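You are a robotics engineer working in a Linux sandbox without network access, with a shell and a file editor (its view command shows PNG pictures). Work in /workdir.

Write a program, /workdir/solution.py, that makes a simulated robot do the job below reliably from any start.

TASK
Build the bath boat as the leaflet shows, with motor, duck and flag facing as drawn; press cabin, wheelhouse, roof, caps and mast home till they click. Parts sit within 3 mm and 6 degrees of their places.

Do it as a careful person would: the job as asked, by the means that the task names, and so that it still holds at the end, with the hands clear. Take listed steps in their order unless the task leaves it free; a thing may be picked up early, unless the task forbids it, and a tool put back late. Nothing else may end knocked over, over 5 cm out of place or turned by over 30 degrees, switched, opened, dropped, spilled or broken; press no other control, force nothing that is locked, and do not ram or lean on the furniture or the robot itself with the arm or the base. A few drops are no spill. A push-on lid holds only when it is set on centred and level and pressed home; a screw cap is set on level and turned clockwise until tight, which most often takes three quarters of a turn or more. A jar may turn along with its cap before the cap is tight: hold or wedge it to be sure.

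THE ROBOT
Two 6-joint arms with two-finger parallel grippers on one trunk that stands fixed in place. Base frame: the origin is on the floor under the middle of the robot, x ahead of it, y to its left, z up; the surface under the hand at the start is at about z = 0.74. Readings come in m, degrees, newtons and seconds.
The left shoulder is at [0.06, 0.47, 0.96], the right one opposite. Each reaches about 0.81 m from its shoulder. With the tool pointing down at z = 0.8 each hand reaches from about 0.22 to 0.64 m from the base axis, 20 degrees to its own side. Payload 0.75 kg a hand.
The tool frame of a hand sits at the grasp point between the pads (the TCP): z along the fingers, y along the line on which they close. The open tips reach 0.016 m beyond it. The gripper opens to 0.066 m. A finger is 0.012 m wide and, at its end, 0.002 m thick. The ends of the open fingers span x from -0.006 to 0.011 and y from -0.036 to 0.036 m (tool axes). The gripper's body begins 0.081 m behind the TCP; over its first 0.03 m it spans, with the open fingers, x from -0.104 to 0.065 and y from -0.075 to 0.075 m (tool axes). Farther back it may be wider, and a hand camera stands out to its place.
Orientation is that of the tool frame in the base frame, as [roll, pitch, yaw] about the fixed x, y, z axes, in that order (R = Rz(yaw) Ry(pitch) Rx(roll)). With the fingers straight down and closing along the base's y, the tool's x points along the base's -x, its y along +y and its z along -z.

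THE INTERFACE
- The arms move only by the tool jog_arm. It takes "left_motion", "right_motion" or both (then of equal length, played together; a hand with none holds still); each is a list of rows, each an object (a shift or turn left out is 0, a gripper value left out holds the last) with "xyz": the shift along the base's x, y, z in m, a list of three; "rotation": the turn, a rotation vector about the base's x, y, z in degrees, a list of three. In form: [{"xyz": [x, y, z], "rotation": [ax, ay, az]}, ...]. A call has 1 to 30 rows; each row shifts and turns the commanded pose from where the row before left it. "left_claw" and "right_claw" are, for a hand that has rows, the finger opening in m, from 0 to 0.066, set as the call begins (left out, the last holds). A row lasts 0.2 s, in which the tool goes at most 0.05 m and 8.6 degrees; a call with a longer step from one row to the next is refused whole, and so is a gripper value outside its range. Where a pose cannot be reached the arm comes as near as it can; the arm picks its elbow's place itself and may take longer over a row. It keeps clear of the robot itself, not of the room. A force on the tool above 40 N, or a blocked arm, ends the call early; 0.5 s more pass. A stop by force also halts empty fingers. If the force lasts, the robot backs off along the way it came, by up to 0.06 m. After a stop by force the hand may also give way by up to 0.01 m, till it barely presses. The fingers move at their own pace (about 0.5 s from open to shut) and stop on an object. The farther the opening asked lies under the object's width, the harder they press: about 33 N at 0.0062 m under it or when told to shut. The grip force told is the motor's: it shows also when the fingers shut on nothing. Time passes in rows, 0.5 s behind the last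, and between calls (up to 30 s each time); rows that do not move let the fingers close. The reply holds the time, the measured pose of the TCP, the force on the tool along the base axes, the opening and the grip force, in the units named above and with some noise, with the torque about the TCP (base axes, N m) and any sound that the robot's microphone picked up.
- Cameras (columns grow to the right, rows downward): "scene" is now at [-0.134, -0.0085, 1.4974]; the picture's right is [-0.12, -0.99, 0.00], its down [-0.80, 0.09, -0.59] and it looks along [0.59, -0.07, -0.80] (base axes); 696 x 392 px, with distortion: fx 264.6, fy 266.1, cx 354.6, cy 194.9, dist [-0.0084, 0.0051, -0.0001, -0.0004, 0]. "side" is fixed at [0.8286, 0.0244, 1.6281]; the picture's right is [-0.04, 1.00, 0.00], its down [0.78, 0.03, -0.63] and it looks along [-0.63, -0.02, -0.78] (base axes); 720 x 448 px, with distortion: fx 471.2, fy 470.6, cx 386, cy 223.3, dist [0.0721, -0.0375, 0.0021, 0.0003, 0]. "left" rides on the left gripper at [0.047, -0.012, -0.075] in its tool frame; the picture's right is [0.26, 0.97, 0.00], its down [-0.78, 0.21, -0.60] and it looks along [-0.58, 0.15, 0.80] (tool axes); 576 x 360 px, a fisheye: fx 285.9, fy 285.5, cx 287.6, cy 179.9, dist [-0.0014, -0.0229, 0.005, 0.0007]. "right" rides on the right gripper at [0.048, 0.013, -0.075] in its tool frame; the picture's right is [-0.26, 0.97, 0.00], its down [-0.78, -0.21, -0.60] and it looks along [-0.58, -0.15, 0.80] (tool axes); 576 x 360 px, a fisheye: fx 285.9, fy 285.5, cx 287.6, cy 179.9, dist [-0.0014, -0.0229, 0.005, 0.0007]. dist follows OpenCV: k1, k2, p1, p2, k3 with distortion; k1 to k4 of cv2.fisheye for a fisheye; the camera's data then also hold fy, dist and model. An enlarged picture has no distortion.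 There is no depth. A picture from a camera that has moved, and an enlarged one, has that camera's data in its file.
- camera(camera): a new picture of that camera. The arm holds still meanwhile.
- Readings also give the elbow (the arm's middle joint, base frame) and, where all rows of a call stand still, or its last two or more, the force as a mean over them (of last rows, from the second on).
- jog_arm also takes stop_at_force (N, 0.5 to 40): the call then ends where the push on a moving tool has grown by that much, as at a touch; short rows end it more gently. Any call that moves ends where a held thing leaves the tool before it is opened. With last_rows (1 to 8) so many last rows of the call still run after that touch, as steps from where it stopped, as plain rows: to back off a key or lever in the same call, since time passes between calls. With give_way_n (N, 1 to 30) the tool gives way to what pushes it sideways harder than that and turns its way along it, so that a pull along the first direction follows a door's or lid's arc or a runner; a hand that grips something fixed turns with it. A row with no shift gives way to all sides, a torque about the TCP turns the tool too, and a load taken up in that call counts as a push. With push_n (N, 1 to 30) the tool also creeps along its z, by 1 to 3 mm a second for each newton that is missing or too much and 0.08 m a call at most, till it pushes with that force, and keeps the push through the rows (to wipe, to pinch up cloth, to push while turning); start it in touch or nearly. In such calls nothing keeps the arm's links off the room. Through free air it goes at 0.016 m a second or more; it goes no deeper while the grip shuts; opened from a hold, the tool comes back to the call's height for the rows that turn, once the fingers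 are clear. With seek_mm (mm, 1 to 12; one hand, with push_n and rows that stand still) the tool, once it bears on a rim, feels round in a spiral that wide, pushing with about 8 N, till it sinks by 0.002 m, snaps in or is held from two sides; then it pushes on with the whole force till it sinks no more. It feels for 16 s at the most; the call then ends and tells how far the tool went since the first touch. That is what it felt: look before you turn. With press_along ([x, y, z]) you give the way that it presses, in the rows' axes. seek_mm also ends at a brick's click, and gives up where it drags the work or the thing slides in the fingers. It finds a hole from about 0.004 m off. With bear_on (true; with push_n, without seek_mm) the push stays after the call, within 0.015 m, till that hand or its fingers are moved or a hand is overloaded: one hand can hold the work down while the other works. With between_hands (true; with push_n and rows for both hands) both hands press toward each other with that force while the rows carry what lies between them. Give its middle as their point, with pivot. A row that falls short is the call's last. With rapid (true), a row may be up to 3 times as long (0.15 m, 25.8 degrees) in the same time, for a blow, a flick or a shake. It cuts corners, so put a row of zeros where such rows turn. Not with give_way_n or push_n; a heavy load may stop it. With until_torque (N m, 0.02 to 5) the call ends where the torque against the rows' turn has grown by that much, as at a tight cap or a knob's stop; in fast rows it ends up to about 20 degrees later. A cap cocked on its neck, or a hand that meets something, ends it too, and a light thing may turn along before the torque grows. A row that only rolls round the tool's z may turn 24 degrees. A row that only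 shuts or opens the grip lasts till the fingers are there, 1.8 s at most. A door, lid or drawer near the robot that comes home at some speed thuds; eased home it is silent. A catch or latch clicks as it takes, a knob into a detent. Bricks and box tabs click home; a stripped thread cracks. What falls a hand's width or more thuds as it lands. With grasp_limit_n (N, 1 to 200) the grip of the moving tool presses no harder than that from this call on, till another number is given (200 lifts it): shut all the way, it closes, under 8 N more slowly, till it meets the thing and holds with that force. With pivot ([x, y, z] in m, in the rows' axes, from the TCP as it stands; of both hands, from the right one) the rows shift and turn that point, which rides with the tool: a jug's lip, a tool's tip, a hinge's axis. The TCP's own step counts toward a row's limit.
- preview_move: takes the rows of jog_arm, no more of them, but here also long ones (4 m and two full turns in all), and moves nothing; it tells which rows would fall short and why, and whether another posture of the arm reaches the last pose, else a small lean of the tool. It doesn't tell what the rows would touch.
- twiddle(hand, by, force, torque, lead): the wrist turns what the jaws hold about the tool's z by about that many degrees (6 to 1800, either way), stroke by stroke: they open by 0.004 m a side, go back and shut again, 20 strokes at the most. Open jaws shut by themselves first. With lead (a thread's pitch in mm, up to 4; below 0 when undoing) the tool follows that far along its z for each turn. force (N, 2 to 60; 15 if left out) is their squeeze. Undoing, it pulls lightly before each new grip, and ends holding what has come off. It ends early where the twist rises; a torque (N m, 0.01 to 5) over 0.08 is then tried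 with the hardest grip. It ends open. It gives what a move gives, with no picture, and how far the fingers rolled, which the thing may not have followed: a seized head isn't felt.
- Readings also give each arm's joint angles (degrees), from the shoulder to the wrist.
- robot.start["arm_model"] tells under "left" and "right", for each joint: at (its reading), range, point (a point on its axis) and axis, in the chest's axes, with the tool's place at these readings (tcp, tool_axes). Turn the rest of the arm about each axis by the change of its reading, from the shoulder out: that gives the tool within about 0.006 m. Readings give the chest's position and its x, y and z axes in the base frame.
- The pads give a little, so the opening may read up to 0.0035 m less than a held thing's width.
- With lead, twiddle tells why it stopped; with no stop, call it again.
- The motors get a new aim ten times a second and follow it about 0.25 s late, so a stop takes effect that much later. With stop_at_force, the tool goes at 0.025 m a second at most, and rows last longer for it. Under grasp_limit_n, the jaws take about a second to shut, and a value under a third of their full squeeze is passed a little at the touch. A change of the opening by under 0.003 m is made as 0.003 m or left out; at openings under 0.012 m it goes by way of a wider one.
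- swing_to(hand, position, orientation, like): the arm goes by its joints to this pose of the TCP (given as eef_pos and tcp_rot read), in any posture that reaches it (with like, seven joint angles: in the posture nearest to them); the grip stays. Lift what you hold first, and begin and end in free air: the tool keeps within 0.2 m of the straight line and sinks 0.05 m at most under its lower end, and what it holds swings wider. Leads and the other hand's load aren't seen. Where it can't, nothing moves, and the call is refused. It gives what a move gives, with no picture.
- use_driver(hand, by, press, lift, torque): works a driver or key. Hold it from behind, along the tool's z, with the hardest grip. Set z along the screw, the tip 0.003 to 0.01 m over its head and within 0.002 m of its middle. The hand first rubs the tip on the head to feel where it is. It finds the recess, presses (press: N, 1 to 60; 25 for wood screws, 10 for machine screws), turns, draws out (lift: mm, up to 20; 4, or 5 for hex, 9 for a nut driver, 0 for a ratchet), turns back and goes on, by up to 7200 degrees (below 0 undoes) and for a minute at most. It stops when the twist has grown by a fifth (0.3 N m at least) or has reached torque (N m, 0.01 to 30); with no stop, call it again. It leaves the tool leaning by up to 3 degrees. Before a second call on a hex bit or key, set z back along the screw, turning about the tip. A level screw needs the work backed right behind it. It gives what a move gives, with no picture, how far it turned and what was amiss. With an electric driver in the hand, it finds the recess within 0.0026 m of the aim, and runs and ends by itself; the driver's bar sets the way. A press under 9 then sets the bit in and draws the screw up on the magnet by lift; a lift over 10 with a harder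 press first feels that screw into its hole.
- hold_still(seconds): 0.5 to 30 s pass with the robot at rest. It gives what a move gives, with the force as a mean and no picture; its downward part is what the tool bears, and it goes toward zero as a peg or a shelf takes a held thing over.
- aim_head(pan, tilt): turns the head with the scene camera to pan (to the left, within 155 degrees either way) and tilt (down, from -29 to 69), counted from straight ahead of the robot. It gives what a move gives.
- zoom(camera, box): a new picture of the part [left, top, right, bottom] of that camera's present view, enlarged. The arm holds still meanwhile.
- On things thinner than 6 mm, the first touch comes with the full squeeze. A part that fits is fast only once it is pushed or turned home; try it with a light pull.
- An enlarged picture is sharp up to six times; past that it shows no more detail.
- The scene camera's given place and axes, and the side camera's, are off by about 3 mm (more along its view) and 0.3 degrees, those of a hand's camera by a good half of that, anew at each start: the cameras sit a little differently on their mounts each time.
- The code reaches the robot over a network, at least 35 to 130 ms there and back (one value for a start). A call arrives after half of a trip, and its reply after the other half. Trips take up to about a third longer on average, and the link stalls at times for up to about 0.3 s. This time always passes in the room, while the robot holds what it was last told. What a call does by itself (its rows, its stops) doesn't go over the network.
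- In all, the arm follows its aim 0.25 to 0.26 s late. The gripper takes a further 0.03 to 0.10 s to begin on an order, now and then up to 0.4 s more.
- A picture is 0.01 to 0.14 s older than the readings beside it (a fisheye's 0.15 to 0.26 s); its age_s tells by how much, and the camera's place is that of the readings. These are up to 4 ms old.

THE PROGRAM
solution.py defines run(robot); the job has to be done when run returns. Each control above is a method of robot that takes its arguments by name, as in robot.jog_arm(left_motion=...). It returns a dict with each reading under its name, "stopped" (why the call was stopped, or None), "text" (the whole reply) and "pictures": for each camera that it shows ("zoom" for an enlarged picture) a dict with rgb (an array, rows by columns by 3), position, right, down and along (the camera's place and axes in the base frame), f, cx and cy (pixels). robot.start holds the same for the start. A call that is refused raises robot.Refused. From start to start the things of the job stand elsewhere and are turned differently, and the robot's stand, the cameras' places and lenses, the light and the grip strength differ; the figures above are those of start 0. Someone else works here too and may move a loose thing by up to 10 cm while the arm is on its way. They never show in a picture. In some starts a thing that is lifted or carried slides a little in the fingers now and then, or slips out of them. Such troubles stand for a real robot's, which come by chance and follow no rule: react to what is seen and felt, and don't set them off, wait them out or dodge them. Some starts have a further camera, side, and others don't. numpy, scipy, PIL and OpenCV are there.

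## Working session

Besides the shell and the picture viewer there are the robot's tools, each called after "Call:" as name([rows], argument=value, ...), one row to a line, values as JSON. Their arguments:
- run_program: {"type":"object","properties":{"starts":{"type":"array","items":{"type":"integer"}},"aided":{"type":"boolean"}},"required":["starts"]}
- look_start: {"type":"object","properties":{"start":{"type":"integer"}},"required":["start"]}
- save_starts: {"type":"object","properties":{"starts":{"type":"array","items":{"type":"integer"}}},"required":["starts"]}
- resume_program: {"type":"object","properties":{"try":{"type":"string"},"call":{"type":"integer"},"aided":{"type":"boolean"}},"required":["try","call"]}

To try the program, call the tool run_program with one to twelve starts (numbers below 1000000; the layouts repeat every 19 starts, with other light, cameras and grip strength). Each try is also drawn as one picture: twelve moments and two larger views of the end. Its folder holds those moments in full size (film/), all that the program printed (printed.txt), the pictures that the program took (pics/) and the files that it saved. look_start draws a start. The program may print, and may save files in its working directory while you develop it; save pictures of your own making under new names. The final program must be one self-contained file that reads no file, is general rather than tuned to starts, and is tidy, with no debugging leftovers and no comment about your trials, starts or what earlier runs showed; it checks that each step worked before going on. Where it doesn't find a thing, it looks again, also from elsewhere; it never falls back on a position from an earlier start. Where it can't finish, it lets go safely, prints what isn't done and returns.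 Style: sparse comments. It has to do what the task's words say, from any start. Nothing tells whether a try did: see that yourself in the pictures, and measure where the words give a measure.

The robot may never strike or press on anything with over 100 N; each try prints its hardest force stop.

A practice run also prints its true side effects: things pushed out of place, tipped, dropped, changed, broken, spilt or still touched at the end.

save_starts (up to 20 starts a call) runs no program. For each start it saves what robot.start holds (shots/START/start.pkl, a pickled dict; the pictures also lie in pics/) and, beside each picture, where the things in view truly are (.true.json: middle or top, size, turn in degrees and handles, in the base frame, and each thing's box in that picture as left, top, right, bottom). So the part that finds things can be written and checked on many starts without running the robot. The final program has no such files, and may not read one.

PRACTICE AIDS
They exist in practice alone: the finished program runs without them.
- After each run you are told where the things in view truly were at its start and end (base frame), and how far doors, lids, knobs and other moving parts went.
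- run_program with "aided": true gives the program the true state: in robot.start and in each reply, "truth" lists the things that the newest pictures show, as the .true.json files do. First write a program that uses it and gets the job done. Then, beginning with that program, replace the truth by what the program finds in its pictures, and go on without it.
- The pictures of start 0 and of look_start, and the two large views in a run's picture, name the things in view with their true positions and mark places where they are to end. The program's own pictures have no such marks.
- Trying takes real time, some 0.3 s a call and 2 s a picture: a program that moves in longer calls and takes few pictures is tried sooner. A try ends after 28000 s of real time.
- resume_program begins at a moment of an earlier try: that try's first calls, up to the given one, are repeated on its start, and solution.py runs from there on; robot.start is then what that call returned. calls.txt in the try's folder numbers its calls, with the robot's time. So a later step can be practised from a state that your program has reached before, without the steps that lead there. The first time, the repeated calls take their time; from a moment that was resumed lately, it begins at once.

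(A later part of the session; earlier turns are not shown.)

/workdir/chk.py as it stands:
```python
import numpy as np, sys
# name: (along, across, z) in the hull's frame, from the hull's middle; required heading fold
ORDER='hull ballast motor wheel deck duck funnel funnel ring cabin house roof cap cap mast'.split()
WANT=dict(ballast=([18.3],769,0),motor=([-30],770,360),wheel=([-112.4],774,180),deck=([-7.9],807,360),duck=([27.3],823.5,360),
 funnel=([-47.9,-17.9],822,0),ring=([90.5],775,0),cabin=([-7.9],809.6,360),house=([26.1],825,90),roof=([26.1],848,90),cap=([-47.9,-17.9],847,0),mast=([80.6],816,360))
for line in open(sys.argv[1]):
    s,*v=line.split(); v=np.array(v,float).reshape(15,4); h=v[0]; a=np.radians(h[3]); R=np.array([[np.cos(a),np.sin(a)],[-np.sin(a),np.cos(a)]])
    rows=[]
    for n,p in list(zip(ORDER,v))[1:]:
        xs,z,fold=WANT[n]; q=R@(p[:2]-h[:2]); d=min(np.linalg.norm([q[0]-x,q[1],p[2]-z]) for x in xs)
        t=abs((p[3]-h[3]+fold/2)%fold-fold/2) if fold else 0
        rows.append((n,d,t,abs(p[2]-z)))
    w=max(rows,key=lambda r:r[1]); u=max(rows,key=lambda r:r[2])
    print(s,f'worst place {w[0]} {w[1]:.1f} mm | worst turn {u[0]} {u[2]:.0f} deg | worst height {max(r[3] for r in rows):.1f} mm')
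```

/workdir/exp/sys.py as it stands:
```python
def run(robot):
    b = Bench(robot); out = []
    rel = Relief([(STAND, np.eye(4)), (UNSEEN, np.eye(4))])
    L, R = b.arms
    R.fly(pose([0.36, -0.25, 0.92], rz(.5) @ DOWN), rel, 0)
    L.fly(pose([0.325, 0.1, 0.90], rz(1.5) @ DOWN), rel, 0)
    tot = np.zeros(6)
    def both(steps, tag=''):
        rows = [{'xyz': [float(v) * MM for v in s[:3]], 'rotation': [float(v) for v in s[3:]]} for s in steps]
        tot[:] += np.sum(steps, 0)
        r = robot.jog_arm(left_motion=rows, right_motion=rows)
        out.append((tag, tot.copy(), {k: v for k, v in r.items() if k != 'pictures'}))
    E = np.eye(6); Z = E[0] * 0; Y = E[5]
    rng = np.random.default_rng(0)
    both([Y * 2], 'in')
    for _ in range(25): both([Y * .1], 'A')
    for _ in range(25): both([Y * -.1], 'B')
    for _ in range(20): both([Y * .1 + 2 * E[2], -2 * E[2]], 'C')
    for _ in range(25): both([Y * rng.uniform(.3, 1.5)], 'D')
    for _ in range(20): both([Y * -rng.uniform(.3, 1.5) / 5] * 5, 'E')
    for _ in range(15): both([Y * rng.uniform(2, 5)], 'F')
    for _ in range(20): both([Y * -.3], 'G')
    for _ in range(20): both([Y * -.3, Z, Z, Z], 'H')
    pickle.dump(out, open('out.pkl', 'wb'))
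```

```bash
cd /workdir && cat > e034.txt <<'E'
67 333 -7 763 -90 334 -25 769 0 333 23 770 -90 333 105 774 90 333 0 807 -89 335 -35 823 -88 333 10 822 0 333 41 822 0 334 -98 775 0 333 0 809 -90 334 -34 825 91 334 -34 848 -178 333 40 847 0 333 10 847 0 334 -87 816 -89
68 277 -36 763 -91 277 -54 769 0 278 -6 770 -91 280 76 774 89 276 -29 807 -93 275 -64 824 -92 278 -19 822 0 278 11 822 0 275 -126 775 0 277 -28 810 -91 274 -63 825 87 274 -63 848 -93 278 -18 847 0 278 12 847 0 275 -117 816 -90
69 299 -3 763 -75 304 -21 769 0 292 26 770 -75 271 105 774 -75 297 4 807 -75 306 -30 824 -74 287 43 822 0 295 14 822 0 323 -89 775 0 297 4 810 -75 305 -29 825 -165 305 -29 848 105 286 43 847 0 294 14 847 0 320 -81 816 -75
70 282 -37 763 -89 282 -55 769 0 281 -7 770 -89 281 75 774 -89 282 -29 807 -88 283 -64 824 -89 281 11 822 0 281 -19 822 0 282 -128 775 0 281 -30 810 -89 283 -63 825 -178 283 -63 848 -178 281 10 847 0 281 -20 847 0 283 -118 816 -89
71 333 -20 763 -15 351 -24 769 0 305 -12 770 -15 226 9 774 -15 326 -17 807 -13 361 -25 824 -22 287 -7 822 0 316 -15 822 0 420 -43 775 0 326 -18 810 -15 359 -25 825 167 359 -25 848 166 316 -15 847 0 287 -8 847 0 411 -40 816 -15
72 330 -4 763 -30 346 -13 769 0 304 11 770 -30 233 53 774 150 323 -1 807 -31 353 -19 824 -30 315 5 822 0 288 19 822 0 408 -48 775 0 323 -1 810 -30 352 -18 825 -30 352 -18 848 -119 314 4 847 0 288 19 847 0 400 -44 816 -29
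74 347 -2 763 -89 347 -21 769 0 347 28 770 -89 346 110 774 -89 345 5 807 -91 345 -29 823 -89 346 45 822 0 346 16 822 0 347 -92 775 0 346 5 809 -89 345 -29 825 89 345 -29 848 -1 346 15 847 0 346 45 847 0 347 -83 816 -88
75 278 -19 763 -89 278 -37 769 0 277 11 770 -89 277 93 774 -89 277 -12 807 -90 277 -46 823 -90 277 28 822 0 278 -2 822 0 279 -109 775 0 278 -11 810 -89 277 -46 825 90 277 -46 848 -90 277 29 847 0 278 -1 847 0 280 -100 816 -88
76 280 -21 763 -93 279 -39 769 0 282 9 770 -93 287 91 774 87 280 -13 807 -92 279 -48 823 -92 282 27 822 0 281 -3 822 0 275 -111 775 0 280 -13 809 -93 279 -47 825 88 279 -47 848 178 282 27 847 0 280 -3 847 0 275 -101 816 -93
77 326 -11 763 -89 326 -30 769 0 325 18 770 -89 324 100 774 -89 325 -4 807 -89 326 -39 824 -89 324 35 822 0 326 6 822 0 328 -102 775 0 325 -4 810 -89 326 -38 825 92 326 -38 848 2 324 36 847 0 325 6 847 0 327 -92 816 -88
78 349 1 763 -154 333 -7 769 0 375 14 770 -154 449 50 774 26 355 5 807 -156 324 -9 824 -159 364 8 822 0 391 21 822 0 268 -39 775 0 356 4 810 -154 324 -9 825 -66 324 -9 848 -156 365 8 847 0 392 22 847 0 277 -35 816 -154
E
python3 chk.py e034.txt; grep -nE "STEP|TROUBLE|PLAN|LOSE|PICK|PUT|SITS|SETDOWN|TEXT" runs/034_start73/log.txt | cut -c1-220 | tail -70
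```

```text
67 worst place duck 2.2 mm | worst turn duck 2 deg | worst height 0.6 mm
68 worst place house 2.7 mm | worst turn deck 2 deg | worst height 0.5 mm
69 worst place ring 1.5 mm | worst turn duck 1 deg | worst height 0.5 mm
70 worst place ring 1.7 mm | worst turn deck 1 deg | worst height 0.5 mm
71 worst place duck 2.7 mm | worst turn duck 7 deg | worst height 0.5 mm
72 worst place duck 1.6 mm | worst turn deck 1 deg | worst height 0.5 mm
74 worst place house 2.6 mm | worst turn deck 2 deg | worst height 0.6 mm
75 worst place house 1.7 mm | worst turn deck 1 deg | worst height 0.5 mm
76 worst place wheel 1.1 mm | worst turn deck 1 deg | worst height 0.6 mm
77 worst place funnel 2.2 mm | worst turn house 1 deg | worst height 0.5 mm
78 worst place house 2.1 mm | worst turn duck 5 deg | worst height 0.5 mm
131:[58] PICK hull
161:[73] SETDOWN hull
205:[87] STEP 0 motor call 87
206:[87] SITS motor False [-4.1, 74.0, -5.9] [-0.0, 0.1, -91.7]
207:[87] PLAN motor left final True cost 0.8 lean 0->0 w24 goal [0.284, -0.031, 0.754]  t 0
208:[87] SITS motor False [-4.1, 74.0, -5.9] [-0.0, 0.1, -91.7]
209:[87] PICK motor
242:[103] PUT motor
302:[125] PUT done, snapped False
303:[125] SITS motor True [0.3, 0.0, 0.3] [-0.1, 0.1, 0.1]
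304:[125] STEP 1 ballast call 125
305:[125] SITS ballast False [49.8, 77.5, -5.7] [0.1, -0.2, 0.0]
306:[125] PLAN ballast left final True cost 0.9 lean 0->0 w22 goal [0.332, -0.034, 0.754]  t 0
307:[125] SITS ballast False [49.8, 77.5, -5.7] [0.1, -0.2, 0.0]
308:[125] PICK ballast
340:[141] PUT ballast
404:[165] PUT done, snapped False
405:[165] SITS ballast True [0.1, 0.3, 0.2] [0.4, 0.0, 0.0]
406:[165] STEP 2 paddle wheel call 165
407:[165] SITS paddle wheel False [211.7, 273.0, 0.7] [0.0, -0.0, -74.5]
408:[165] PLAN paddle wheel left final True cost 0.3 lean 1->0 w44 goal [0.203, -0.035, 0.774]  t 0
409:[165] SITS paddle wheel False [211.7, 273.0, 0.7] [0.0, -0.0, -74.5]
410:[165] PICK paddle wheel
448:[183] PUT paddle wheel
507:[205] PUT done, snapped False
508:[205] SITS paddle wheel True [0.3, 0.8, 0.1] [0.2, -0.0, -0.1]
509:[205] STEP 3 cabin call 205
510:[205] SITS cabin False [50.0, 174.7, -33.1] [-73.3, 62.5, -62.4]
511:[205] PLAN cabin left final False cost 5.0 lean 40->50 w38 goal [0.28, 0.11, 0.748]  t 0
512:[205] PICK cabin
545:[221] TROUBLE the fingers missed the cabin
548:[240] SITS cabin False [48.5, 175.3, -33.3] [-73.4, 63.1, -62.6]
549:[240] PLAN cabin left final False cost 5.4 lean 30->60 w38 goal [0.28, 0.11, 0.748]  t 0
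550:[240] PICK cabin
562:[244] SITS cabin False [50.2, 175.7, -33.1] [64.6, 76.0, 76.1]
563:[244] PLAN cabin left final False cost 4.7 lean 40->50 w38 goal [0.28, 0.11, 0.748]  t 0
564:[244] PICK cabin
601:[262] TROUBLE the fingers missed the cabin
604:[281] SITS cabin False [50.4, 175.6, -33.1] [64.6, 76.0, 76.1]
605:[281] PLAN cabin left final False cost 5.3 lean 30->60 w38 goal [0.28, 0.11, 0.748]  t 0
606:[281] PICK cabin
618:[285] SITS cabin False [50.5, 175.0, -32.9] [-73.2, 62.7, -62.6]
619:[285] PLAN cabin left final False cost 5.4 lean 30->60 w38 goal [0.28, 0.11, 0.748]  t 0
620:[285] PICK cabin
632:[289] SITS cabin False [50.4, 175.1, -32.9] [64.8, 75.9, 76.0]
633:[289] PLAN cabin left final False cost 5.3 lean 30->60 w38 goal [0.28, 0.11, 0.748]  t 0
634:[289] PICK cabin
646:[293] SITS cabin False [50.8, 174.8, -32.8] [-73.2, 62.7, -62.6]
647:[293] PLAN cabin left final False cost 5.4 lean 30->60 w38 goal [0.28, 0.11, 0.748]  t 0
648:[293] PICK cabin
660:[297] SITS cabin False [50.7, 175.0, -32.8] [64.8, 75.9, 76.0]
661:[297] PLAN cabin left final False cost 5.3 lean 30->60 w38 goal [0.28, 0.11, 0.748]  t 0
662:[297] PICK cabin
674:[301] SITS cabin False [50.9, 174.7, -32.7] [-73.2, 62.7, -62.6]
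675:[301] PLAN cabin left final False cost 5.4 lean 30->60 w38 goal [0.28, 0.11, 0.748]  t 0
676:[301] PICK cabin
688:[305] SITS cabin False [50.9, 174.8, -32.6] [64.8, 75.8, 76.0]
689:[305] PLAN cabin left final False cost 5.3 lean 30->60 w38 goal [0.28, 0.11, 0.748]  t 0
690:[305] PICK cabin
702:[309] TROUBLE the cabin is not in place (the fingers missed the cabin)
```

View /workdir/runs/034_start73/film.png

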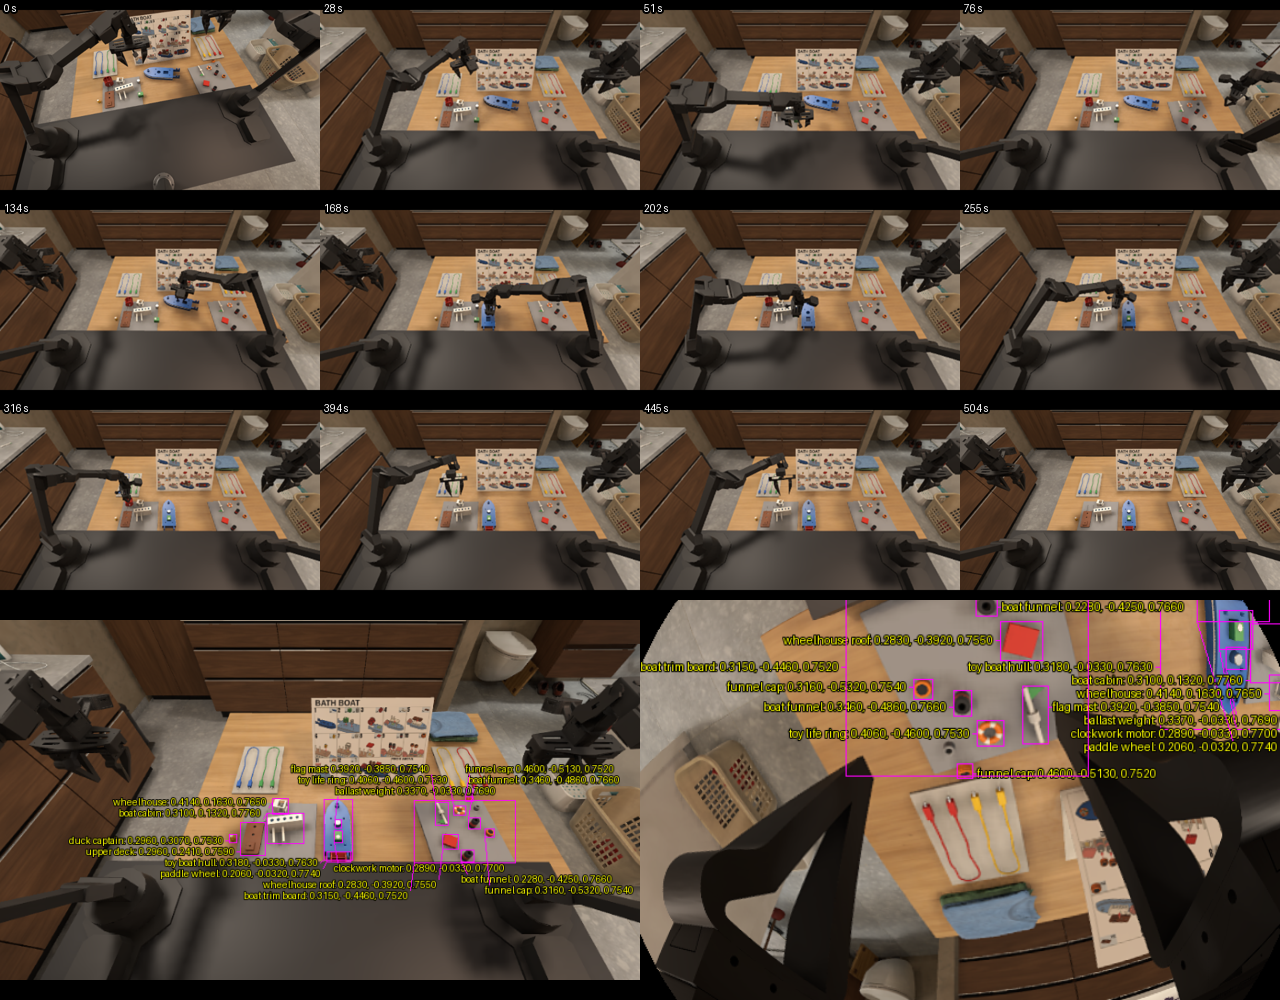

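```bash
cd /workdir && sed -n 509,640p runs/034_start73/log.txt | cut -c1-200; cat mont.py
```

```text
[205] STEP 3 cabin call 205
[205] SITS cabin False [50.0, 174.7, -33.1] [-73.3, 62.5, -62.4]
[205] PLAN cabin left final False cost 5.0 lean 40->50 w38 goal [0.28, 0.11, 0.748]  t 0
[205] PICK cabin
[206]   l go p[0.2098, -0.0404, 0.8672] off [0.4, -1.6, 3.1] [-0.3, -0.1, -0.1] F [-1, 1, -6] w65.8  q [-73, 41, 65, 0, 75, -70]
[207]   l go p[0.3629, 0.1614, 0.8643] off [0.3, 0.6, 0.4] [1.8, 1.7, -1.4] F [0, -1, 2] w65.8  q [-34, 45, 69, -24, 101, 143]
[208]   l go p[0.3624, 0.1609, 0.83] off [-0.3, 0.1, 1.0] [0.3, -0.2, -0.3] F [3, -2, 3] w65.8  q [-34, 46, 73, -24, 94, 145]
[208]   LOOK 33 l ['cabin']
[209]     fit hull         ok  e0.73 p1.8 n216 m2 [-0.7, -1.2, -0.5] [0.1, -0.1, -0.1]
[209]     fit deck         ok  e0.61 p2.2 n300 m1 [0.7, -0.1, 0.3] [0.0, 0.1, 0.1]
[209]     fit cabin        ok  e0.39 p-0.1 n300 m0 [-0.4, -0.1, -0.2] [-0.1, -0.1, 0.1]
[209]     = cabin at [0.3598, 0.1377, 0.7761] yaw -81.9 tilt 90.3 sd [0.4, 0.3, 0.3] [0.2, 0.2, 0.3]
[210]   l go p[0.3617, 0.1618, 0.8173] off [-0.1, 1.4, -0.5] [0.1, 0.3, 0.3] F [-1, 1, 3] w65.8  q -+++-+
[210]       miss [0.1, -1.4, 0.5] [-0.2, 0.0, -0.3] 
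[211]   l grip 47.8 -> 47.8 F [2, -1, 3] 0.0
[212]   l go p[0.3619, 0.1612, 0.8089] off [0.8, -0.0, 1.1] [-0.1, -0.2, 0.1] F [-1, 1, 3] w47.8  q -+0+-+
[212]       miss [-0.8, 0.0, -1.1] [0.2, 0.4, -0.2] 
[212]   LOOK 34 l ['cabin']
[213]     fit hull         ok  e0.73 p1.8 n171 m4 [-0.2, -1.3, 0.4] [0.1, -0.0, -0.1]
[213]     fit deck         ok  e0.62 p2.0 n300 m1 [0.3, -0.2, 0.4] [-0.1, -0.0, 0.1]
[213]     fit cabin        ok  e0.35 p-0.2 n300 m2 [0.1, -0.1, 0.4] [-0.1, 0.2, -0.1]
[213]     = cabin at [0.3599, 0.1379, 0.7761] yaw -82.0 tilt 90.3 sd [0.3, 0.2, 0.2] [0.1, 0.2, 0.2]
[214]   l go p[0.3615, 0.1614, 0.8008] off [0.7, -0.7, 1.0] [-0.1, -0.5, 0.1] F [3, -1, 3] w47.8  q -+0+-+
[214]       miss [-0.7, 0.7, -1.0] [0.2, 0.6, -0.2] 
[215]   l go p[0.3599, 0.1622, 0.799] off [-0.9, 0.2, -0.8] [-0.0, 0.1, -0.3] F [2, -1, 2] w47.8  q 0+-+++
[215]       miss [1.0, -0.3, 0.8] [0.0, 0.3, 0.3] 
[216]   l go p[0.3585, 0.1628, 0.7983] off [-2.3, 0.9, -1.5] [0.2, 0.5, -0.0] F [-11, 8, 2] w47.8  q 0+-++-
[216]       miss [2.4, -0.9, 1.5] [-0.4, -0.3, 0.2] 
[217]   l go p[0.3598, 0.1625, 0.7909] off [-0.4, -0.1, 0.1] [0.4, 0.5, 0.1] F [-10, 7, 4] w47.8  q 0+0+-+
[217]       miss [0.5, 0.1, -0.1] [-0.6, -0.1, 0.1] 
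[218]   l go p[0.3603, 0.1625, 0.7855] off [0.3, -0.4, -0.3] [-0.1, -0.1, 0.0] F [-9, 6, 4] w47.8  q 0+0+-+
[218]       miss [-0.3, 0.5, 0.3] [-0.3, 0.1, 0.5] 
[219]   l grip 0.0 -> 0.0 F [-6, 4, 3] 22.9
[220]   l grip 47.8 -> 48.2 F [-3, 2, 2] 0.1
[221]   l go p[0.3622, 0.1616, 0.8211] off [1.3, -0.8, 1.5] [-0.4, -0.4, -0.2] F [3, -3, -6] w48.2  q 0-0-+-
[221]       miss [-1.2, 0.8, -1.5] [0.4, 0.4, 0.2] 
[221] TROUBLE the fingers missed the cabin
[222]   l go p[0.3631, 0.1597, 0.9211] off [0.9, -1.9, -0.1] [-0.0, 0.1, 0.1] F [-1, 0, -6] w48.2  q [-34, 39, 67, -25, 105, 141]
[223]   l go p[0.2515, 0.4599, 1.0854] off [1.3, -0.0, 5.2] [-2.1, -2.5, -0.8] F [7, -1, 5] w48.2  q [0, -32, 114, -1, 96, 2]
[240] SITS cabin False [48.5, 175.3, -33.3] [-73.4, 63.1, -62.6]
[240] PLAN cabin left final False cost 5.4 lean 30->60 w38 goal [0.28, 0.11, 0.748]  t 0
[240] PICK cabin
[241]   l go p[0.3562, 0.1611, 0.9176] off [-10.7, 0.2, -8.4] [1.7, -0.1, 0.5] F [-10, 9, 0] w48.2  q [-37, 33, 75, -19, 96, -42]
[242]   l go p[0.3631, 0.1607, 0.8236] off [-3.8, -0.3, -2.5] [0.2, -0.1, 0.3] F [3, -2, 3] w48.2  q [-36, 41, 79, -19, 84, -36]
[243]   l grip 66.0 -> 65.9 F [-1, 1, 3] 0.0
[243]   LOOK 35 l ['cabin']
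[244]     fit deck         ok  e0.70 p2.1 n300 m1 [-0.2, -0.3, 0.2] [-0.1, -0.2, 0.1]
[244]     fit wheelhouse   ok  e0.46 p-0.4 n300 m0 [-0.0, -0.2, 0.3] [-0.0, 0.2, -0.1]
[244]     fit duck         ok  e0.47 p2.1 n300 m0 [-0.1, 0.0, -0.2] [-0.2, -0.2, -0.1]
[244]     fit cabin        ok  e0.54 p0.7 n300 m0 [0.0, 0.0, 0.0] [-0.0, -0.0, 0.0]
[244]     turn_to cabin [-0.0, 0.0, 0.0] [-177.9, -26.9, -1.3]
[244]     fit cabin        ok  e0.59 p0.8 n300 m0 [0.0, -0.0, 0.0] [-0.0, -0.0, 0.0]
[244]     = cabin at [0.3616, 0.1383, 0.7763] yaw 98.6 tilt 89.9 sd [0.3, 0.3, 0.4] [0.2, 0.2, 0.2]
[244] SITS cabin False [50.2, 175.7, -33.1] [64.6, 76.0, 76.1]
[244] PLAN cabin left final False cost 4.7 lean 40->50 w38 goal [0.28, 0.11, 0.748]  t 0
[244] PICK cabin
[245]   l go p[0.3638, 0.1603, 0.8443] off [1.0, -1.0, 0.3] [-0.3, 0.1, -0.2] F [-2, 1, -6] w65.9  q [-36, 40, 78, -19, 87, -36]
[246]   l go p[0.3696, 0.1129, 0.8399] off [-1.3, 1.6, -3.9] [2.5, 1.2, -1.4] F [-13, 10, 1] w65.9  q [-38, 54, 54, -26, 103, 137]
[247]   l go p[0.3702, 0.1109, 0.8301] off [-0.8, -0.5, 1.1] [0.6, -0.1, -0.3] F [15, -12, -4] w65.9  q [-38, 54, 57, -26, 99, 139]
[247]   LOOK 36 l ['cabin']
[248]     fit hull         ok  e0.65 p1.8 n300 m2 [-0.7, 0.5, -1.1] [0.0, 0.2, 0.0]
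[248]     fit cabin        BAD e0.34 p-0.2 n300 m1 [-0.5, -0.5, -0.3] [-0.1, 2.0, -0.3]
[248]     fit cabin        BAD e0.34 p-0.2 n300 m0 [-0.4, -0.6, -0.3] [0.1, 2.1, -0.7]
[248]     find_again cabin False
[249]   l go p[0.3715, 0.1117, 0.8211] off [0.9, 0.0, 2.6] [-0.4, 0.1, 0.0] F [14, -11, -3] w65.9  q +-+--+
[249]       miss [-0.9, -0.1, -3.1] [0.6, 0.9, -0.4] 
[250]   l grip 47.8 -> 48.0 F [11, -9, -3] 0.1
[251]   l go p[0.369, 0.1141, 0.8071] off [-0.8, 1.3, -1.9] [0.2, -0.1, -0.0] F [14, -11, -5] w48.0  q +-+--+
[251]       miss [0.9, -1.7, 1.0] [0.6, 1.6, -1.1] 
[251]   LOOK 37 l ['cabin']
[252]     fit hull         ok  e0.59 p1.8 n300 m0 [-0.2, -0.3, 0.1] [-0.0, 0.0, 0.0]
[252]     fit cabin        BAD e0.33 p-0.5 n300 m1 [1.3, -0.0, 0.5] [-0.5, -0.4, -0.2]
[252]     fit cabin        BAD e0.36 p-0.4 n300 m0 [-1.6, -1.3, -0.3] [0.1, 0.7, -0.0]
[252]     find_again cabin False
[253]   l go p[0.3704, 0.1137, 0.8004] off [0.7, 0.7, 0.4] [-0.0, -0.3, 0.1] F [-14, 10, 3] w48.0  q 0+--++
[253]       miss [-0.8, -0.7, -0.4] [0.2, 0.2, -0.2] 
[254]   l go p[0.3698, 0.1139, 0.7995] off [0.0, 0.8, -0.5] [0.0, -0.1, -0.4] F [-13, 10, 3] w48.0  q 0+--+-
[254]       miss [-0.1, -0.9, 0.5] [0.2, -0.2, 0.2] 
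[255]   l go p[0.3696, 0.1122, 0.8002] off [-0.3, -0.9, 0.1] [-0.4, 0.4, -0.2] F [-13, 9, 3] w48.0  q 0+-00-
[255]       miss [0.3, 0.9, -0.2] [0.6, -0.7, 0.0] 
[256]   l go p[0.3698, 0.1131, 0.7923] off [0.4, -0.6, 1.4] [-0.2, -0.1, 0.1] F [-7, 5, 4] w48.0  q 0+-+-+
[256]       miss [-0.5, 0.6, -1.4] [0.3, -0.6, -0.0] 
[257]   l go p[0.3691, 0.1145, 0.7848] off [0.0, 0.5, -1.2] [0.3, 0.1, 0.1] F [-12, 9, 3] w48.0  q 0+-+-+
[257]       miss [-0.1, -0.5, 1.2] [-0.3, -0.9, 0.0] 
[258]   l go p[0.3692, 0.1143, 0.7849] off [0.1, 0.4, -0.9] [0.2, -0.1, 0.2] F [-8, 5, 2] w48.0  q 0+--++
[258]       miss [-0.2, -0.3, 1.1] [-0.2, -0.9, -0.1] 
[259]   l go p[0.3695, 0.1144, 0.7859] off [0.4, 0.4, 0.1] [0.1, -0.0, -0.2] F [-13, 10, 2] w48.0  q 0+--++
[259]       miss [-0.5, -0.4, 0.1] [-0.1, -0.9, 0.3] 
[260]   l grip 0.0 -> 0.0 F [-10, 7, 3] 25.8
[261]   l grip 47.8 -> 47.7 F [-2, 1, 2] 0.0
[262]   l go p[0.3704, 0.1125, 0.8221] off [0.9, -1.1, 1.0] [-0.6, -0.1, -0.1] F [3, -2, -6] w47.7  q 0-0-+-
[262]       miss [-0.9, 1.1, -1.1] [0.6, 0.1, 0.2] 
[262] TROUBLE the fingers missed the cabin
[263]   l go p[0.3729, 0.1112, 0.9233] off [2.5, -1.3, 1.2] [-0.1, 0.2, -0.1] F [-2, 1, -6] w47.7  q [-37, 48, 50, -29, 111, 133]
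[264]   l go p[0.2494, 0.4602, 1.0825] off [-0.7, 0.3, 2.3] [-1.8, -2.7, -1.1] F [6, -1, 5] w47.7  q [0, -32, 115, -1, 96, 2]
[281] SITS cabin False [50.4, 175.6, -33.1] [64.6, 76.0, 76.1]
[281] PLAN cabin left final False cost 5.3 lean 30->60 w38 goal [0.28, 0.11, 0.748]  t 0
[281] PICK cabin
[282]   l go p[0.3655, 0.1111, 0.9148] off [-10.3, -0.8, -11.3] [1.5, -0.3, 0.9] F [-12, 11, -1] w47.7  q [-41, 41, 61, -20, 100, -48]
[283]   l go p[0.3719, 0.1123, 0.8241] off [-3.9, 0.3, -2.1] [0.2, -0.3, 0.2] F [3, -2, 3] w47.7  q [-40, 48, 66, -21, 88, -42]
[284]   l grip 66.0 -> 65.8 F [-2, 2, 3] 0.1
[284]   LOOK 38 l ['cabin']
[285]     fit hull         ok  e0.81 p2.0 n300 m5 [0.9, -0.2, -0.9] [-0.2, 0.2, 0.3]
[285]     fit deck         ok  e0.75 p2.1 n300 m2 [0.5, 0.1, 1.0] [0.0, -0.0, 0.1]
[285]     fit wheelhouse   ok  e0.58 p0.8 n300 m2 [0.4, -0.2, 0.8] [-0.0, 0.1, -0.1]
[285]     fit cabin        ok  e0.54 p0.6 n300 m0 [0.0, -0.0, 0.0] [0.0, -0.0, -0.0]
[285]     turn_to cabin [-0.0, -0.0, 0.0] [178.1, 25.9, 0.9]
[285]     fit cabin        ok  e0.63 p0.8 n300 m0 [-0.0, 0.0, 0.0] [0.0, -0.0, 0.0]
[285]     = cabin at [0.3614, 0.1378, 0.7763] yaw -81.7 tilt 89.9 sd [0.3, 0.3, 0.4] [0.2, 0.2, 0.2]
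[285] SITS cabin False [50.5, 175.0, -32.9] [-73.2, 62.7, -62.6]
[285] PLAN cabin left final False cost 5.4 lean 30->60 w38 goal [0.28, 0.11, 0.748]  t 0
[285] PICK cabin
[286]   l go p[0.3719, 0.1119, 0.8419] off [1.2, -0.5, 1.1] [-0.0, 0.0, -0.3] F [-2, 1, -5] w65.8  q [-40, 47, 65, -20, 91, -42]
[287]   l go p[0.3697, 0.1601, 0.8417] off [1.4, -0.8, 0.8] [-0.0, -0.1, 0.3] F [12, -9, -3] w65.8  q [-36, 40, 77, -19, 86, -37]
[288]   l go p[0.3681, 0.1617, 0.8258] off [-0.2, 0.7, 0.0] [-0.1, -0.1, 0.0] F [3, -2, 4] w65.8  q [-36, 41, 78, -19, 84, -36]
[288]   LOOK 39 l ['cabin']
[289]     fit deck         ok  e0.69 p2.2 n300 m1 [-0.1, -0.2, 0.3] [-0.0, -0.1, -0.1]
[289]     fit wheelhouse   ok  e0.50 p-0.2 n300 m2 [-0.2, -0.5, 0.2] [0.0, 0.1, -0.1]
[289]     fit duck         ok  e0.48 p2.1 n300 m0 [-0.0, 0.2, -0.2] [-0.1, -0.2, -0.1]
[289]     fit cabin        ok  e0.52 p0.7 n300 m0 [-0.0, 0.0, 0.0] [-0.0, 0.0, 0.0]
[289]     turn_to cabin [-0.0, 0.0, 0.0] [178.0, 26.6, 0.6]
[289]     fit cabin        ok  e0.58 p0.7 n300 m0 [0.0, -0.0, -0.0] [-0.0, -0.0, -0.0]
[289]     = cabin at [0.3614, 0.138, 0.7763] yaw 98.5 tilt 89.9 sd [0.3, 0.3, 0.4] [0.2, 0.2, 0.2]
[289] SITS cabin False [50.4, 175.1, -32.9] [64.8, 75.9, 76.0]
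[289] PLAN cabin left final False cost 5.3 lean 30->60 w38 goal [0.28, 0.11, 0.748]  t 0
[289] PICK cabin
[290]   l go p[0.3687, 0.1613, 0.8417] off [0.4, -0.6, 0.5] [-0.2, 0.2, -0.2] F [-2, 1, -6] w65.8  q [-36, 40, 77, -19, 87, -36]
[291]   l go p[0.3746, 0.113, 0.8383] off [-1.0, 1.2, -2.8] [0.4, 0.3, 0.0] F [-12, 10, 1] w65.8  q [-40, 47, 64, -21, 91, -42]
[292]   l go p[0.3748, 0.1128, 0.8244] off [-0.7, 1.0, -1.8] [0.4, 0.2, 0.2] F [-1, 1, 3] w65.8  q [-40, 49, 65, -21, 89, -42]
[292]   LOOK 40 l ['cabin']
[293]     fit hull         ok  e0.80 p2.0 n300 m5 [-0.2, 0.1, -0.8] [-0.2, 0.1, 0.1]
[293]     fit deck         ok  e0.77 p2.1 n300 m0 [0.3, -0.1, 0.2] [0.0, 0.0, 0.0]
import sys
from PIL import Image
def mont(files,out,cols=2,scale=1.0):
    ims=[Image.open(f).convert('RGB') if isinstance(f,str) else Image.fromarray(f) for f in files]
    ims=[i.resize((int(i.width*scale),int(i.height*scale)),Image.LANCZOS) if scale!=1 else i for i in ims]
    w=max(i.width for i in ims);h=max(i.height for i in ims)
    rows=(len(ims)+cols-1)//cols
    M=Image.new('RGB',(w*cols,h*rows))
    for k,i in enumerate(ims): M.paste(i,((k%cols)*w,(k//cols)*h))
    M.save(out)
if __name__=='__main__':
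    mont(sys.argv[4:],sys.argv[1],int(sys.argv[2]),float(sys.argv[3]))
```

```bash
cd /workdir && cat src/o_eyes.py
```

```text
# ---------------------------------------------------------------- keeping track of the things

SEARCH_ORDER = (HULL, DECK, WHEEL, CABIN, ROOF, MOTOR, CAP, CAP, RING, DUCK, MAST, WHEELHOUSE, FUNNEL, FUNNEL, BALLAST)


def model_doubt(sight, size):
    """How far a fit may be off for the shapes being a little wrong: most along the line of sight."""
    along, shape = np.outer(unit(sight), unit(sight)), 0.12 * MM / size
    shift = (0.1 * MM + 0.001 * norm(sight)) ** 2 * np.eye(3) + (norm(sight) * (0.002 + shape)) ** 2 * along
    return block_diag(shift, (0.1 * DEG + shape) ** 2 * np.eye(3))


def in_line(view, body, others):
    """Those of the others that may hide part of a body."""
    eye = view.T[:3, 3]
    sight, size = middle(*body) - eye, body[0].radius
    hiding = []
    for shape, T in others:
        other = middle(shape, T) - eye
        cones = sum(math.asin(min(1, r / norm(v))) for r, v in ((size, sight), (shape.radius, other)))
        if shape in FINGERS.values() or (angle(sight, other) < cones and norm(other) - shape.radius < norm(sight) + size):
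            hiding.append((shape, T))
    return hiding


def visible_share(view, bodies, hiding):
    uv, z = view.project(apply(bodies[0][1], surface(bodies[0][0], 6)))
    inside = float((view.holds(uv) & (z > 0.02)).mean())
    if inside < 0.03:
        return 0.0
    alone, amid = (len(Drawing(view, bodies + others, len(bodies), 40).inside(9999)[0]) for others in ([], hiding))
    return inside * amid / max(alone, 1)


def support(body, views, standing):
    """How well a body suits all the pictures that would show it; each comes with the fingers that are in it."""
    merits = []
    for view, fingers in views:
        others = in_line(view, body, standing + fingers)
        if (not fingers or norm(middle(*body) - view.T[:3, 3]) < 0.4) and visible_share(view, [body], others) > 0.6:
            guess = best_shift(view.reduced(1.5), [body], others, 12)[1][0][1]
            fit = Fit(view, [body], doubts(6, 3, 5, 8), others, 6, guess)
            merits.append(fit.edges + PAINT_WEIGHT * min(fit.paint, 0.5) - 0.4)
            view.cache.clear()
    return (sum(merits) - 0.12) / (len(merits) + 1)


def convincing(fit):
    return fit.length >= 30 and fit.edges > 0.3 and (fit.score > 0.36 or fit.edges > 0.35)


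def refuted(fit):
    return fit.length >= 30 and fit.edges < (0.24 if fit.paint < -0.8 else 0.15)


class Bench:
    """The two arms and the things on the table, as far as the cameras have shown them."""

    def __init__(self, robot):
        self.robot, self.belief = robot, Belief()
        self.arms = [Arm(robot, self.belief, name) for name in ("left", "right")]
        self.things = [Thing(self.belief, kind) for kind in SEARCH_ORDER]
        self.hull, self.furniture, self.boards = self.things[0], [(STAND, np.eye(4))], []
        self.caution, self.given_up, self.uneasy = 20, [], False

    @property
    def fixtures(self):
        return self.furniture + [board.body for board in self.boards]

    def bodies(self, *without):
        held = [arm.held for arm in self.arms]
        return self.fixtures + [t.body for t in self.things if t.placed and t not in without and t not in held]

    def relief(self, *without):
        return Relief(self.bodies(*without))

    def group(self, thing):
        """A thing and all that is built firmly onto it; the deck has play on its posts."""
        firm = [t for t in self.things if t.parent is thing and t.built and t.kind is not DECK]
        return [thing] + [member for t in firm for member in self.group(t)]

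    def inside(self, P):
        return self.between_boards.find_simplex(P[..., :2]) >= 0

    def park(self, arm):
        if not arm.parked:
            goal = pose([0.25, 0.46 * arm.side, 1.08], DOWN)
            arm.fly(goal, self.relief() if self.boards else Relief([(STAND, np.eye(4)), (UNSEEN, np.eye(4))]), self.caution)
            arm.parked = True

    def fly(self, arm, goal, descent=0.0):
        self.park(self.arms[arm is self.arms[0]])
        arm.fly(goal, self.relief(), self.caution, descent)

    def overview(self, pan=0):
        """A sharp picture of the table from the head, with the arms out of the way."""
        for arm in self.arms:
            self.park(arm)
        self.robot.aim_head(pan=pan, tilt=52)
        whole = View(self.robot.camera(camera="scene")["pictures"]["scene"])
        uv = whole.project(np.array(list(itertools.product((0.18, 0.72), (-0.62, 0.62), (0.74, 0.8)))))[0]
        tile = whole.size // 6
        low, high = np.maximum(uv.min(0), 0), np.minimum(uv.max(0), whole.size) - tile
        xs, ys = (np.linspace(a, b, math.ceil((b - a) / (n - 3)) + 1).astype(int) for a, b, n in zip(low, high, tile))
        boxes = [[int(v) for v in (x, y, x + tile[0], y + tile[1])] for y in ys for x in xs]
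        return View(stitched([self.robot.zoom(camera="scene", box=box)["pictures"]["zoom"] for box in boxes]))

    def survey(self):
        for pan in (0, 12, -12):
            view = self.overview(pan)
            self.search(view, self.hull, region(0.17, 0.56, -0.62, 0.62))
            fits = [find(view, kind, self.bodies(), region(0.17, 0.5, *sorted((0.1 * side, 0.55 * side))), 3)
                    for kind, side in zip(BOARDS, (1, -1))]
            if all(found and found[0].edges > 0.2 for found in fits):
                break
        else:
            raise Trouble("the parts boards are not in sight")
        for kind, (fit, *_) in zip(BOARDS, fits):
            self.boards.append(Thing(self.belief, kind))
            self.boards[-1].reset(pose([*fit.T[:2, 3], TABLE], rz(heading(fit.T))), doubts(4, 0.1, 0.02, 1))
        self.centre = np.mean([board.T[:3, 3] for board in self.boards], 0)
        self.between_boards = Delaunay(np.vstack([apply(board.T, board.shape.convex)[:, :2] for board in self.boards]))
        for kind, offset in ((LEAFLET, (0.3, 0, 0)), (TRAY, (0.29, 0.4, 0)), (TRAY, (0.29, -0.4, 0))):
            T = fit_near(view, kind, self.centre + offset, self.bodies()).T
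            self.furniture.append((kind.shape, pose([*T[:2, 3], TABLE], rz(heading(T)))))
        for thing in self.things:
            if not thing.known:
                self.search(view, thing, self.near_boards(0.0))
        self.tour(view, 0.03)

    def near_boards(self, more):
        x, y, _ = self.centre
        return region(max(0.17, x - 0.14 - more), x + 0.21 + more, y - 0.53 - more, y + 0.53 + more)

    def sought(self, thing):
        """What to look for, which is a thing with all that it carries, and the other things that stand about."""
        kind, load = thing.kind, [t for t in self.things if t.rides_on(thing)]
        if load:
            kind = Kind(kind.name, merged([(t.shape, inv(thing.T) @ t.T) for t in [thing, *load]]), kind.paint, kind.grips)
        return kind, [t.body for t in self.things if t.known and t is not thing and t not in load]

    def search(self, view, thing, allowed):
        kind, standing = self.sought(thing)
        fingers = [finger.body for arm in self.arms for finger in arm.fingers]
        for fit in find(view, kind, self.fixtures + standing + fingers, allowed, wrong=thing.wrong)[:1]:
            if fit.score > 0.4 and fit.edges > 0.25:
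                self.put_at(thing, fit.T)

    def weigh(self, views, thing, allowed):
        """Puts a thing where several pictures agree best that it is."""
        kind, standing = self.sought(thing)
        poses = []
        for view, fingers in views:
            poses += [fit.T for fit in find(view, kind, self.fixtures + standing + fingers, allowed)[:3] if fit.edges > 0.25]
            view.cache.clear()
        if thing.known:
            poses = [thing.T] + [T for T in poses if norm(middle(thing.shape, T) - thing.middle) > 0.015]
        supports = [support((kind.shape, T), views, standing + self.furniture[:1])
                    - 0.08 * mistakes(kind.shape, T, thing.wrong) for T in poses]
        if poses and max(supports) > (max(supports[0] + 0.03, -0.02) if thing.known else -0.08):
            self.put_at(thing, poses[np.argmax(supports)])

    def put_at(self, thing, T):
        if thing is self.hull:
            thing.reset(pose([*T[:2, 3], TABLE], rz(heading(T))), doubts(5, 3, 0.5, 3))
        else:
            thing.reset(T, doubts(5, 4, 6, 6))
        thing.known = thing.placed = True
        thing.rested = thing.sure = False
        thing.facing = 0.0
        self.rest(thing)

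    def lose(self, thing):
        if not thing.sure:
            thing.wrong.append(thing.middle)
        thing.hand_over(None)
        thing.known = False

    def rest(self, thing):
        """Takes in that a loose thing touches the ground and does not sink into it."""
        if thing.parent:
            return
        margin = 0.001
        if self.boards:
            H = min(self.boards, key=lambda board: norm(board.middle - thing.middle)).relative_to(thing)[:2]
            margin += math.sqrt(np.diag(H @ self.belief.P @ H.T).max())
        if not thing.rested:
            self.settle(thing, margin)
        points = apply(thing.T, thing.shape.convex)
        sunk = (ground(points, self.fixtures, -2 * margin) - points[:, 2]).max()
        if sunk > 0.0012:
            thing.loosen(doubts(0.3, 0.5, 1, 0) * (sunk / MM) ** 2)
            self.belief.observe(thing.relative_to(None)[2:3], np.array([sunk]), [0.3 * MM])

    def settle(self, thing, margin):
        """A thing lies flat where it can; else its lowest point is on the ground. Boards' edges are known within margin."""
        T, H, P = thing.T, thing.relative_to(None), self.belief.P
        points = apply(T, thing.shape.convex)
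        heights = np.array([ground(points, self.fixtures, grown) for grown in (-margin, margin)])
        flat = levelled(thing.kind, -T[2, :3])
        upright = abs(flat[2]) > 0.5
        axes = np.array([unit(np.cross(T[:3, 2], EZ))] if thing.kind.rolls and not upright else [EX, EY])
        turn = axes @ rotvec(align(T[:3, :3] @ flat, -EZ))
        wobble = math.sqrt(np.diag(axes @ H[3:] @ P @ H[3:].T @ axes.T).max())
        even = np.ptp(heights) == 0 or thing is self.hull
        lies_flat = norm(turn) < 15 * DEG if even else norm(turn) < 2.5 * DEG and wobble < 1.2 * DEG
        if lies_flat and (upright or thing.kind not in (DUCK, MAST)):
            height = TABLE if thing is self.hull else heights.max()
            rise = height + ((thing.shape.convex - thing.shape.middle) @ flat).max() - thing.middle[2]
            rows, residual = np.vstack([H[2], axes @ H[3:]]), np.r_[rise, turn]
            spread = np.array([0.25 * MM] + [0.1 * DEG + 0.1 * MM / thing.shape.radius] * len(axes))
        elif even or (wobble < 2 * DEG and norm(turn) > 4 * DEG):
            k = points[:, 2].argmin()
            if np.ptp(heights[:, k]) > 0 and points[k, 2] > TABLE + 0.004:
                return
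            rows = (lever(points[k] - thing.middle) @ H)[2:3]
            residual, spread = heights[:1, k] - points[k, 2], np.array([0.5 * MM + wobble * thing.shape.radius / 2])
        else:
            return
        if np.all(residual ** 2 < 12 * (np.diag(rows @ P @ rows.T) + 4 * spread ** 2)):
            self.belief.observe(rows, residual, spread)
            thing.rested = len(rows) > 1 or wobble < DEG

    def track(self, view, camera, group, hiding, beat=0.0):
        """Fits a rigid group to a hand's picture and, if that convinces, takes it into the belief."""
        rough = None
        while True:
            view.T, bodies = camera.T, [t.body for t in group]
            others = in_line(view, bodies[0], [t.body for t in hiding])
            centre = middle(*bodies[0])
            H = lever(centre) @ (group[0].jacobian() - camera.jacobian())
            doubt = H @ self.belief.P @ H.T + model_doubt(centre - view.T[:3, 3], bodies[0][0].radius)
            outline = Drawing(view, bodies + others, len(bodies), 60).outline(60)
            if len(outline.P) < 12:
                return rough
            J = sensitivity(view, *outline.locate(view), centre)
            reach, guess = 6 if rough else 2.5 * math.sqrt(np.percentile(((J @ doubt) * J).sum(1), 80)), None
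            if reach > 16:
                small = view.reduced(min(reach / 16, 8))
                guess = best_shift(small, bodies, others, 18)[1][0][1]
                reach = min(reach, 4 * view.f / small.f + 6)
            fit = Fit(view, bodies, doubt, others, max(reach, 6), guess)
            fit.taken = convincing(fit) and fit.edges > beat and fit.change @ fit.prior @ fit.change < 60
            if not fit.taken:
                return rough or fit
            final = rough or (guess is None and norm(fit.change[:3]) < 2 * MM and norm(fit.change[3:]) < 2 * DEG)
            self.belief.absorb(H, doubt, fit, final)
            if final:
                return fit
            rough = fit

    def hiding(self, arm, group):
        elsewhere = [other.held for other in self.arms if other is not arm]
        return arm.fingers + [t for t in self.things if t.known and t not in group + elsewhere]

    def look(self, arm, *focus):
        """Takes a picture with a hand's camera and follows up the things in it. Returns those that were recognised."""
        self.view = view = arm.photo()
        eye, seen = view.T[:3, 3], []
        if not arm.held and arm.width > 0.06 and self.caution:
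            self.track(view, arm.camera, arm.fingers, [])
        near = [t for t in self.things if t.known and norm(t.middle - eye) < 0.3 + t.shape.radius
                and (t in focus or not t.parent or (t.kind is DECK and t.built))]
        for thing in sorted(near, key=lambda t: (t.parent is not None, t in focus and t is not self.hull,
                                                 -t.shape.radius / norm(t.middle - eye))):
            if thing.known and self.follow_up(view, arm, thing, thing in focus):
                seen.append(thing)
                self.rest(thing)
        for board in self.boards if seen and self.caution else ():
            if norm(board.middle - eye) < 0.35:
                self.track(view, arm.camera, [board], self.hiding(arm, []))
        for thing in seen:
            self.rest(thing)
        return seen

    def follow_up(self, view, arm, thing, wanted):
        """Brings a thing's pose up to date; one that is plainly not there counts as lost."""
        view.T, group = arm.camera.T, self.group(thing)
        hiding = self.hiding(arm, group)
        share = visible_share(view, [t.body for t in group], in_line(view, thing.body, [t.body for t in hiding]))
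        fit = share > (0.04 if wanted or thing is self.hull else 0.5) and self.track(view, arm.camera, group, hiding)
        if not fit:
            return False
        plain = share > (0.25 if wanted or thing is self.hull else 0.75)
        if not fit.taken and (wanted or (plain and (refuted(fit) or convincing(fit)))):
            fit = self.find_again(view, arm, thing, fit) or fit
        thing.doubted = plain and not fit.taken and refuted(fit)
        if thing.doubted and not thing.built and thing is not arm.held:
            self.lose(thing)
        if fit.taken and share > 0.7 and not thing.built:
            if not thing.sure or (wanted and not (thing is arm.held and thing.kind is MAST)):
                self.check_twins(view, arm, thing, fit.others)
            if thing.kind is DUCK:
                self.check_facing(view, arm, thing, fit.others)
        return fit.taken

    def find_again(self, view, arm, thing, first):
        """Looks more widely round the place where a thing was expected."""
        group, held = self.group(thing), thing is arm.held
        hiding, beat = self.hiding(arm, group), 0.0 if convincing(first) else first.edges + 0.08
        if thing is self.hull:
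            strays = [] if held else [doubts(6, 0.3, 0.3, 3), doubts(20, 0.3, 0.3, 10)]
        elif held:
            strays = [np.diag(np.square([4 * MM, MM, 4 * MM, 4 * DEG, 14 * DEG, 4 * DEG]))]
        else:
            strays = [doubts(1.5, 0.5, 0.5, 3) if thing.built else doubts(4, 3, 5, 8)]
        for doubt in strays:
            before = self.belief.P.copy()
            thing.loosen(doubt)
            fit = self.track(view, arm.camera, group, hiding, beat)
            if fit and fit.taken:
                thing.rested = False
                return fit
            self.belief.P = before
        if thing is self.hull or thing.built:
            return None
        view.T, others = arm.camera.T, [t.body for t in hiding]
        if held:
            fit = fit_in_hand(view, thing.body, arm.tool.T, first.others)
            if convincing(fit) and fit.edges > first.edges + 0.12:
                return self.turn_to(view, arm, thing, fit.T)
        else:
            fit = fit_near(view, thing.kind, thing.middle, self.fixtures + others)
            if fit.edges > max(0.4, beat) and fit.score > 0.5 and apart(thing.shape, fit.T, others):
                self.put_at(thing, fit.T)
                return self.track(view, arm.camera, group, hiding)
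        return None

    def turn_to(self, view, arm, thing, T):
        thing.local, thing.rested = thing.local @ inv(thing.T) @ T, False
        thing.loosen(doubts(1.5, 1.5, 4, 8))
        return self.track(view, arm.camera, [thing], self.hiding(arm, [thing]))

    def check_twins(self, view, arm, thing, others):
        """Tries the poses that look nearly the same, and lying flat where a thing seems to lean."""
        view.T, doubt, kind = arm.camera.T, doubts(1.5, 1.5, 4, 12), thing.kind
        fit = Fit(view, [thing.body], doubt, others, 6)
        rivals, down = [fit.T @ turn for turn in kind.twins], -thing.T[2, :3]
        if not thing.parent and angle(levelled(kind, down), down) > 3 * DEG:
            flat = thing.T @ about(thing.shape.middle / MM, align(levelled(kind, down), down))
            rivals.append(grounded(view, thing.shape, flat, self.fixtures))
        best = best_of(view, fit, rivals, doubt, 0.06 if thing.sure else 0.02)
        if best is not fit:
            self.turn_to(view, arm, thing, best.T)
        thing.sure = thing.sure or norm(thing.middle - view.T[:3, 3]) < 0.2

    def check_facing(self, view, arm, duck, others):
        """The beak is small and often hidden, so what the pictures say of it is added up."""
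        view.T = arm.camera.T
        duck.facing = 0.9 * duck.facing + beak_evidence(view, duck.T, others)
        best = duck.facing.argmax()
        if duck.facing[best] > duck.facing[[-1, 0, 1]].max() + 0.02:
            duck.facing = np.roll(duck.facing, -best)
            self.turn_to(view, arm, duck, duck.T @ DUCK_TURNS[best])

    def vantage(self, arm, target, away, turn=None):
        """A pose from which a hand's camera sees a spot from so far away, and what it costs."""
        yaws = np.arange(0, 360, 15) * DEG
        sight = apply(arm.mount, away * unit([0, -0.12, 1]))
        T = np.array([pose(target - rz(yaw) @ DOWN @ sight, rz(yaw) @ DOWN) for yaw in yaws])
        cost = posture_cost(arm.tool, T) + (0 if turn is None else 1 - np.cos(yaws - turn))
        cost[self.relief().clearance(placed(T, arm.points(WIDE)), 15 + self.caution)[0] < (15 + self.caution) * MM] = np.inf
        return T[cost.argmin()], cost.min()

    def tour(self, overview, more):
        """Each hand looks over its side of the table, which tells how it truly sits and settles doubtful things."""
        spots = ((0.0, 0.0, 1.0), (0.1, 0.2, 2.6), (0.1, 0.42, 0.8), (-0.04, 0.4, -1.2), (-0.04, 0.2, 0.0))
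        views, seen = [(overview, [])], []
        overview.cache.clear()
        for arm, (x, y, turn) in itertools.product(self.arms, spots):
            target = self.centre + [x, y * arm.side, 0] if y or not self.hull.known else self.hull.middle
            T, cost = self.vantage(arm, target, 0.27, -turn * arm.side)
            if np.isfinite(cost) and not arm.held:
                self.fly(arm, T)
                arm.grip(WIDE)
                seen += self.look(arm)
                self.view.T, self.view.cache = arm.camera.T, {}
                views.append((self.view, [finger.body for finger in arm.fingers]))
        for thing in self.things:
            if not (thing.known and (thing.parent or thing.sure or (seen.count(thing) > 1 and not thing.wrong))):
                self.weigh(views, thing, self.near_boards(more))

    def review(self, view):
        """Loose parts that the head's picture does not show at their places count as lost."""
        standing = [t for t in self.things if t.known and not any(t is arm.held for arm in self.arms)]
        for thing in standing:
            if not thing.parent and thing is not self.hull:
                others = in_line(view, thing.body, [t.body for t in standing if t is not thing]) + self.furniture[:1]
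                guess = best_shift(view.reduced(1.5), [thing.body], others, 12)[1][0][1]
                fit = Fit(view, [thing.body], doubts(8, 2, 3, 4), others, 6, guess)
                if fit.score < 0.36 and visible_share(view, [thing.body], others) > 0.6:
                    self.lose(thing)

    def locate(self, *wanted):
        """Looks for lost things from the head and, where one of the wanted stays in doubt, with the hands."""
        if self.uneasy or any(not t.known and (t in wanted or t not in self.given_up) for t in self.things):
            view, self.uneasy = self.overview(), False
            self.review(view)
            lost = [t for t in self.things if not t.known]
            for thing in lost:
                self.search(view, thing, self.near_boards(0.1))
            if any(t in lost and (t.wrong or not t.known) for t in wanted):
                self.tour(view, 0.1)
        self.given_up = [t for t in self.things if not t.known]
        for thing in wanted:
            if not thing.known:
                thing.wrong = []
                raise Trouble(f"the {thing.name} is not in sight")
```

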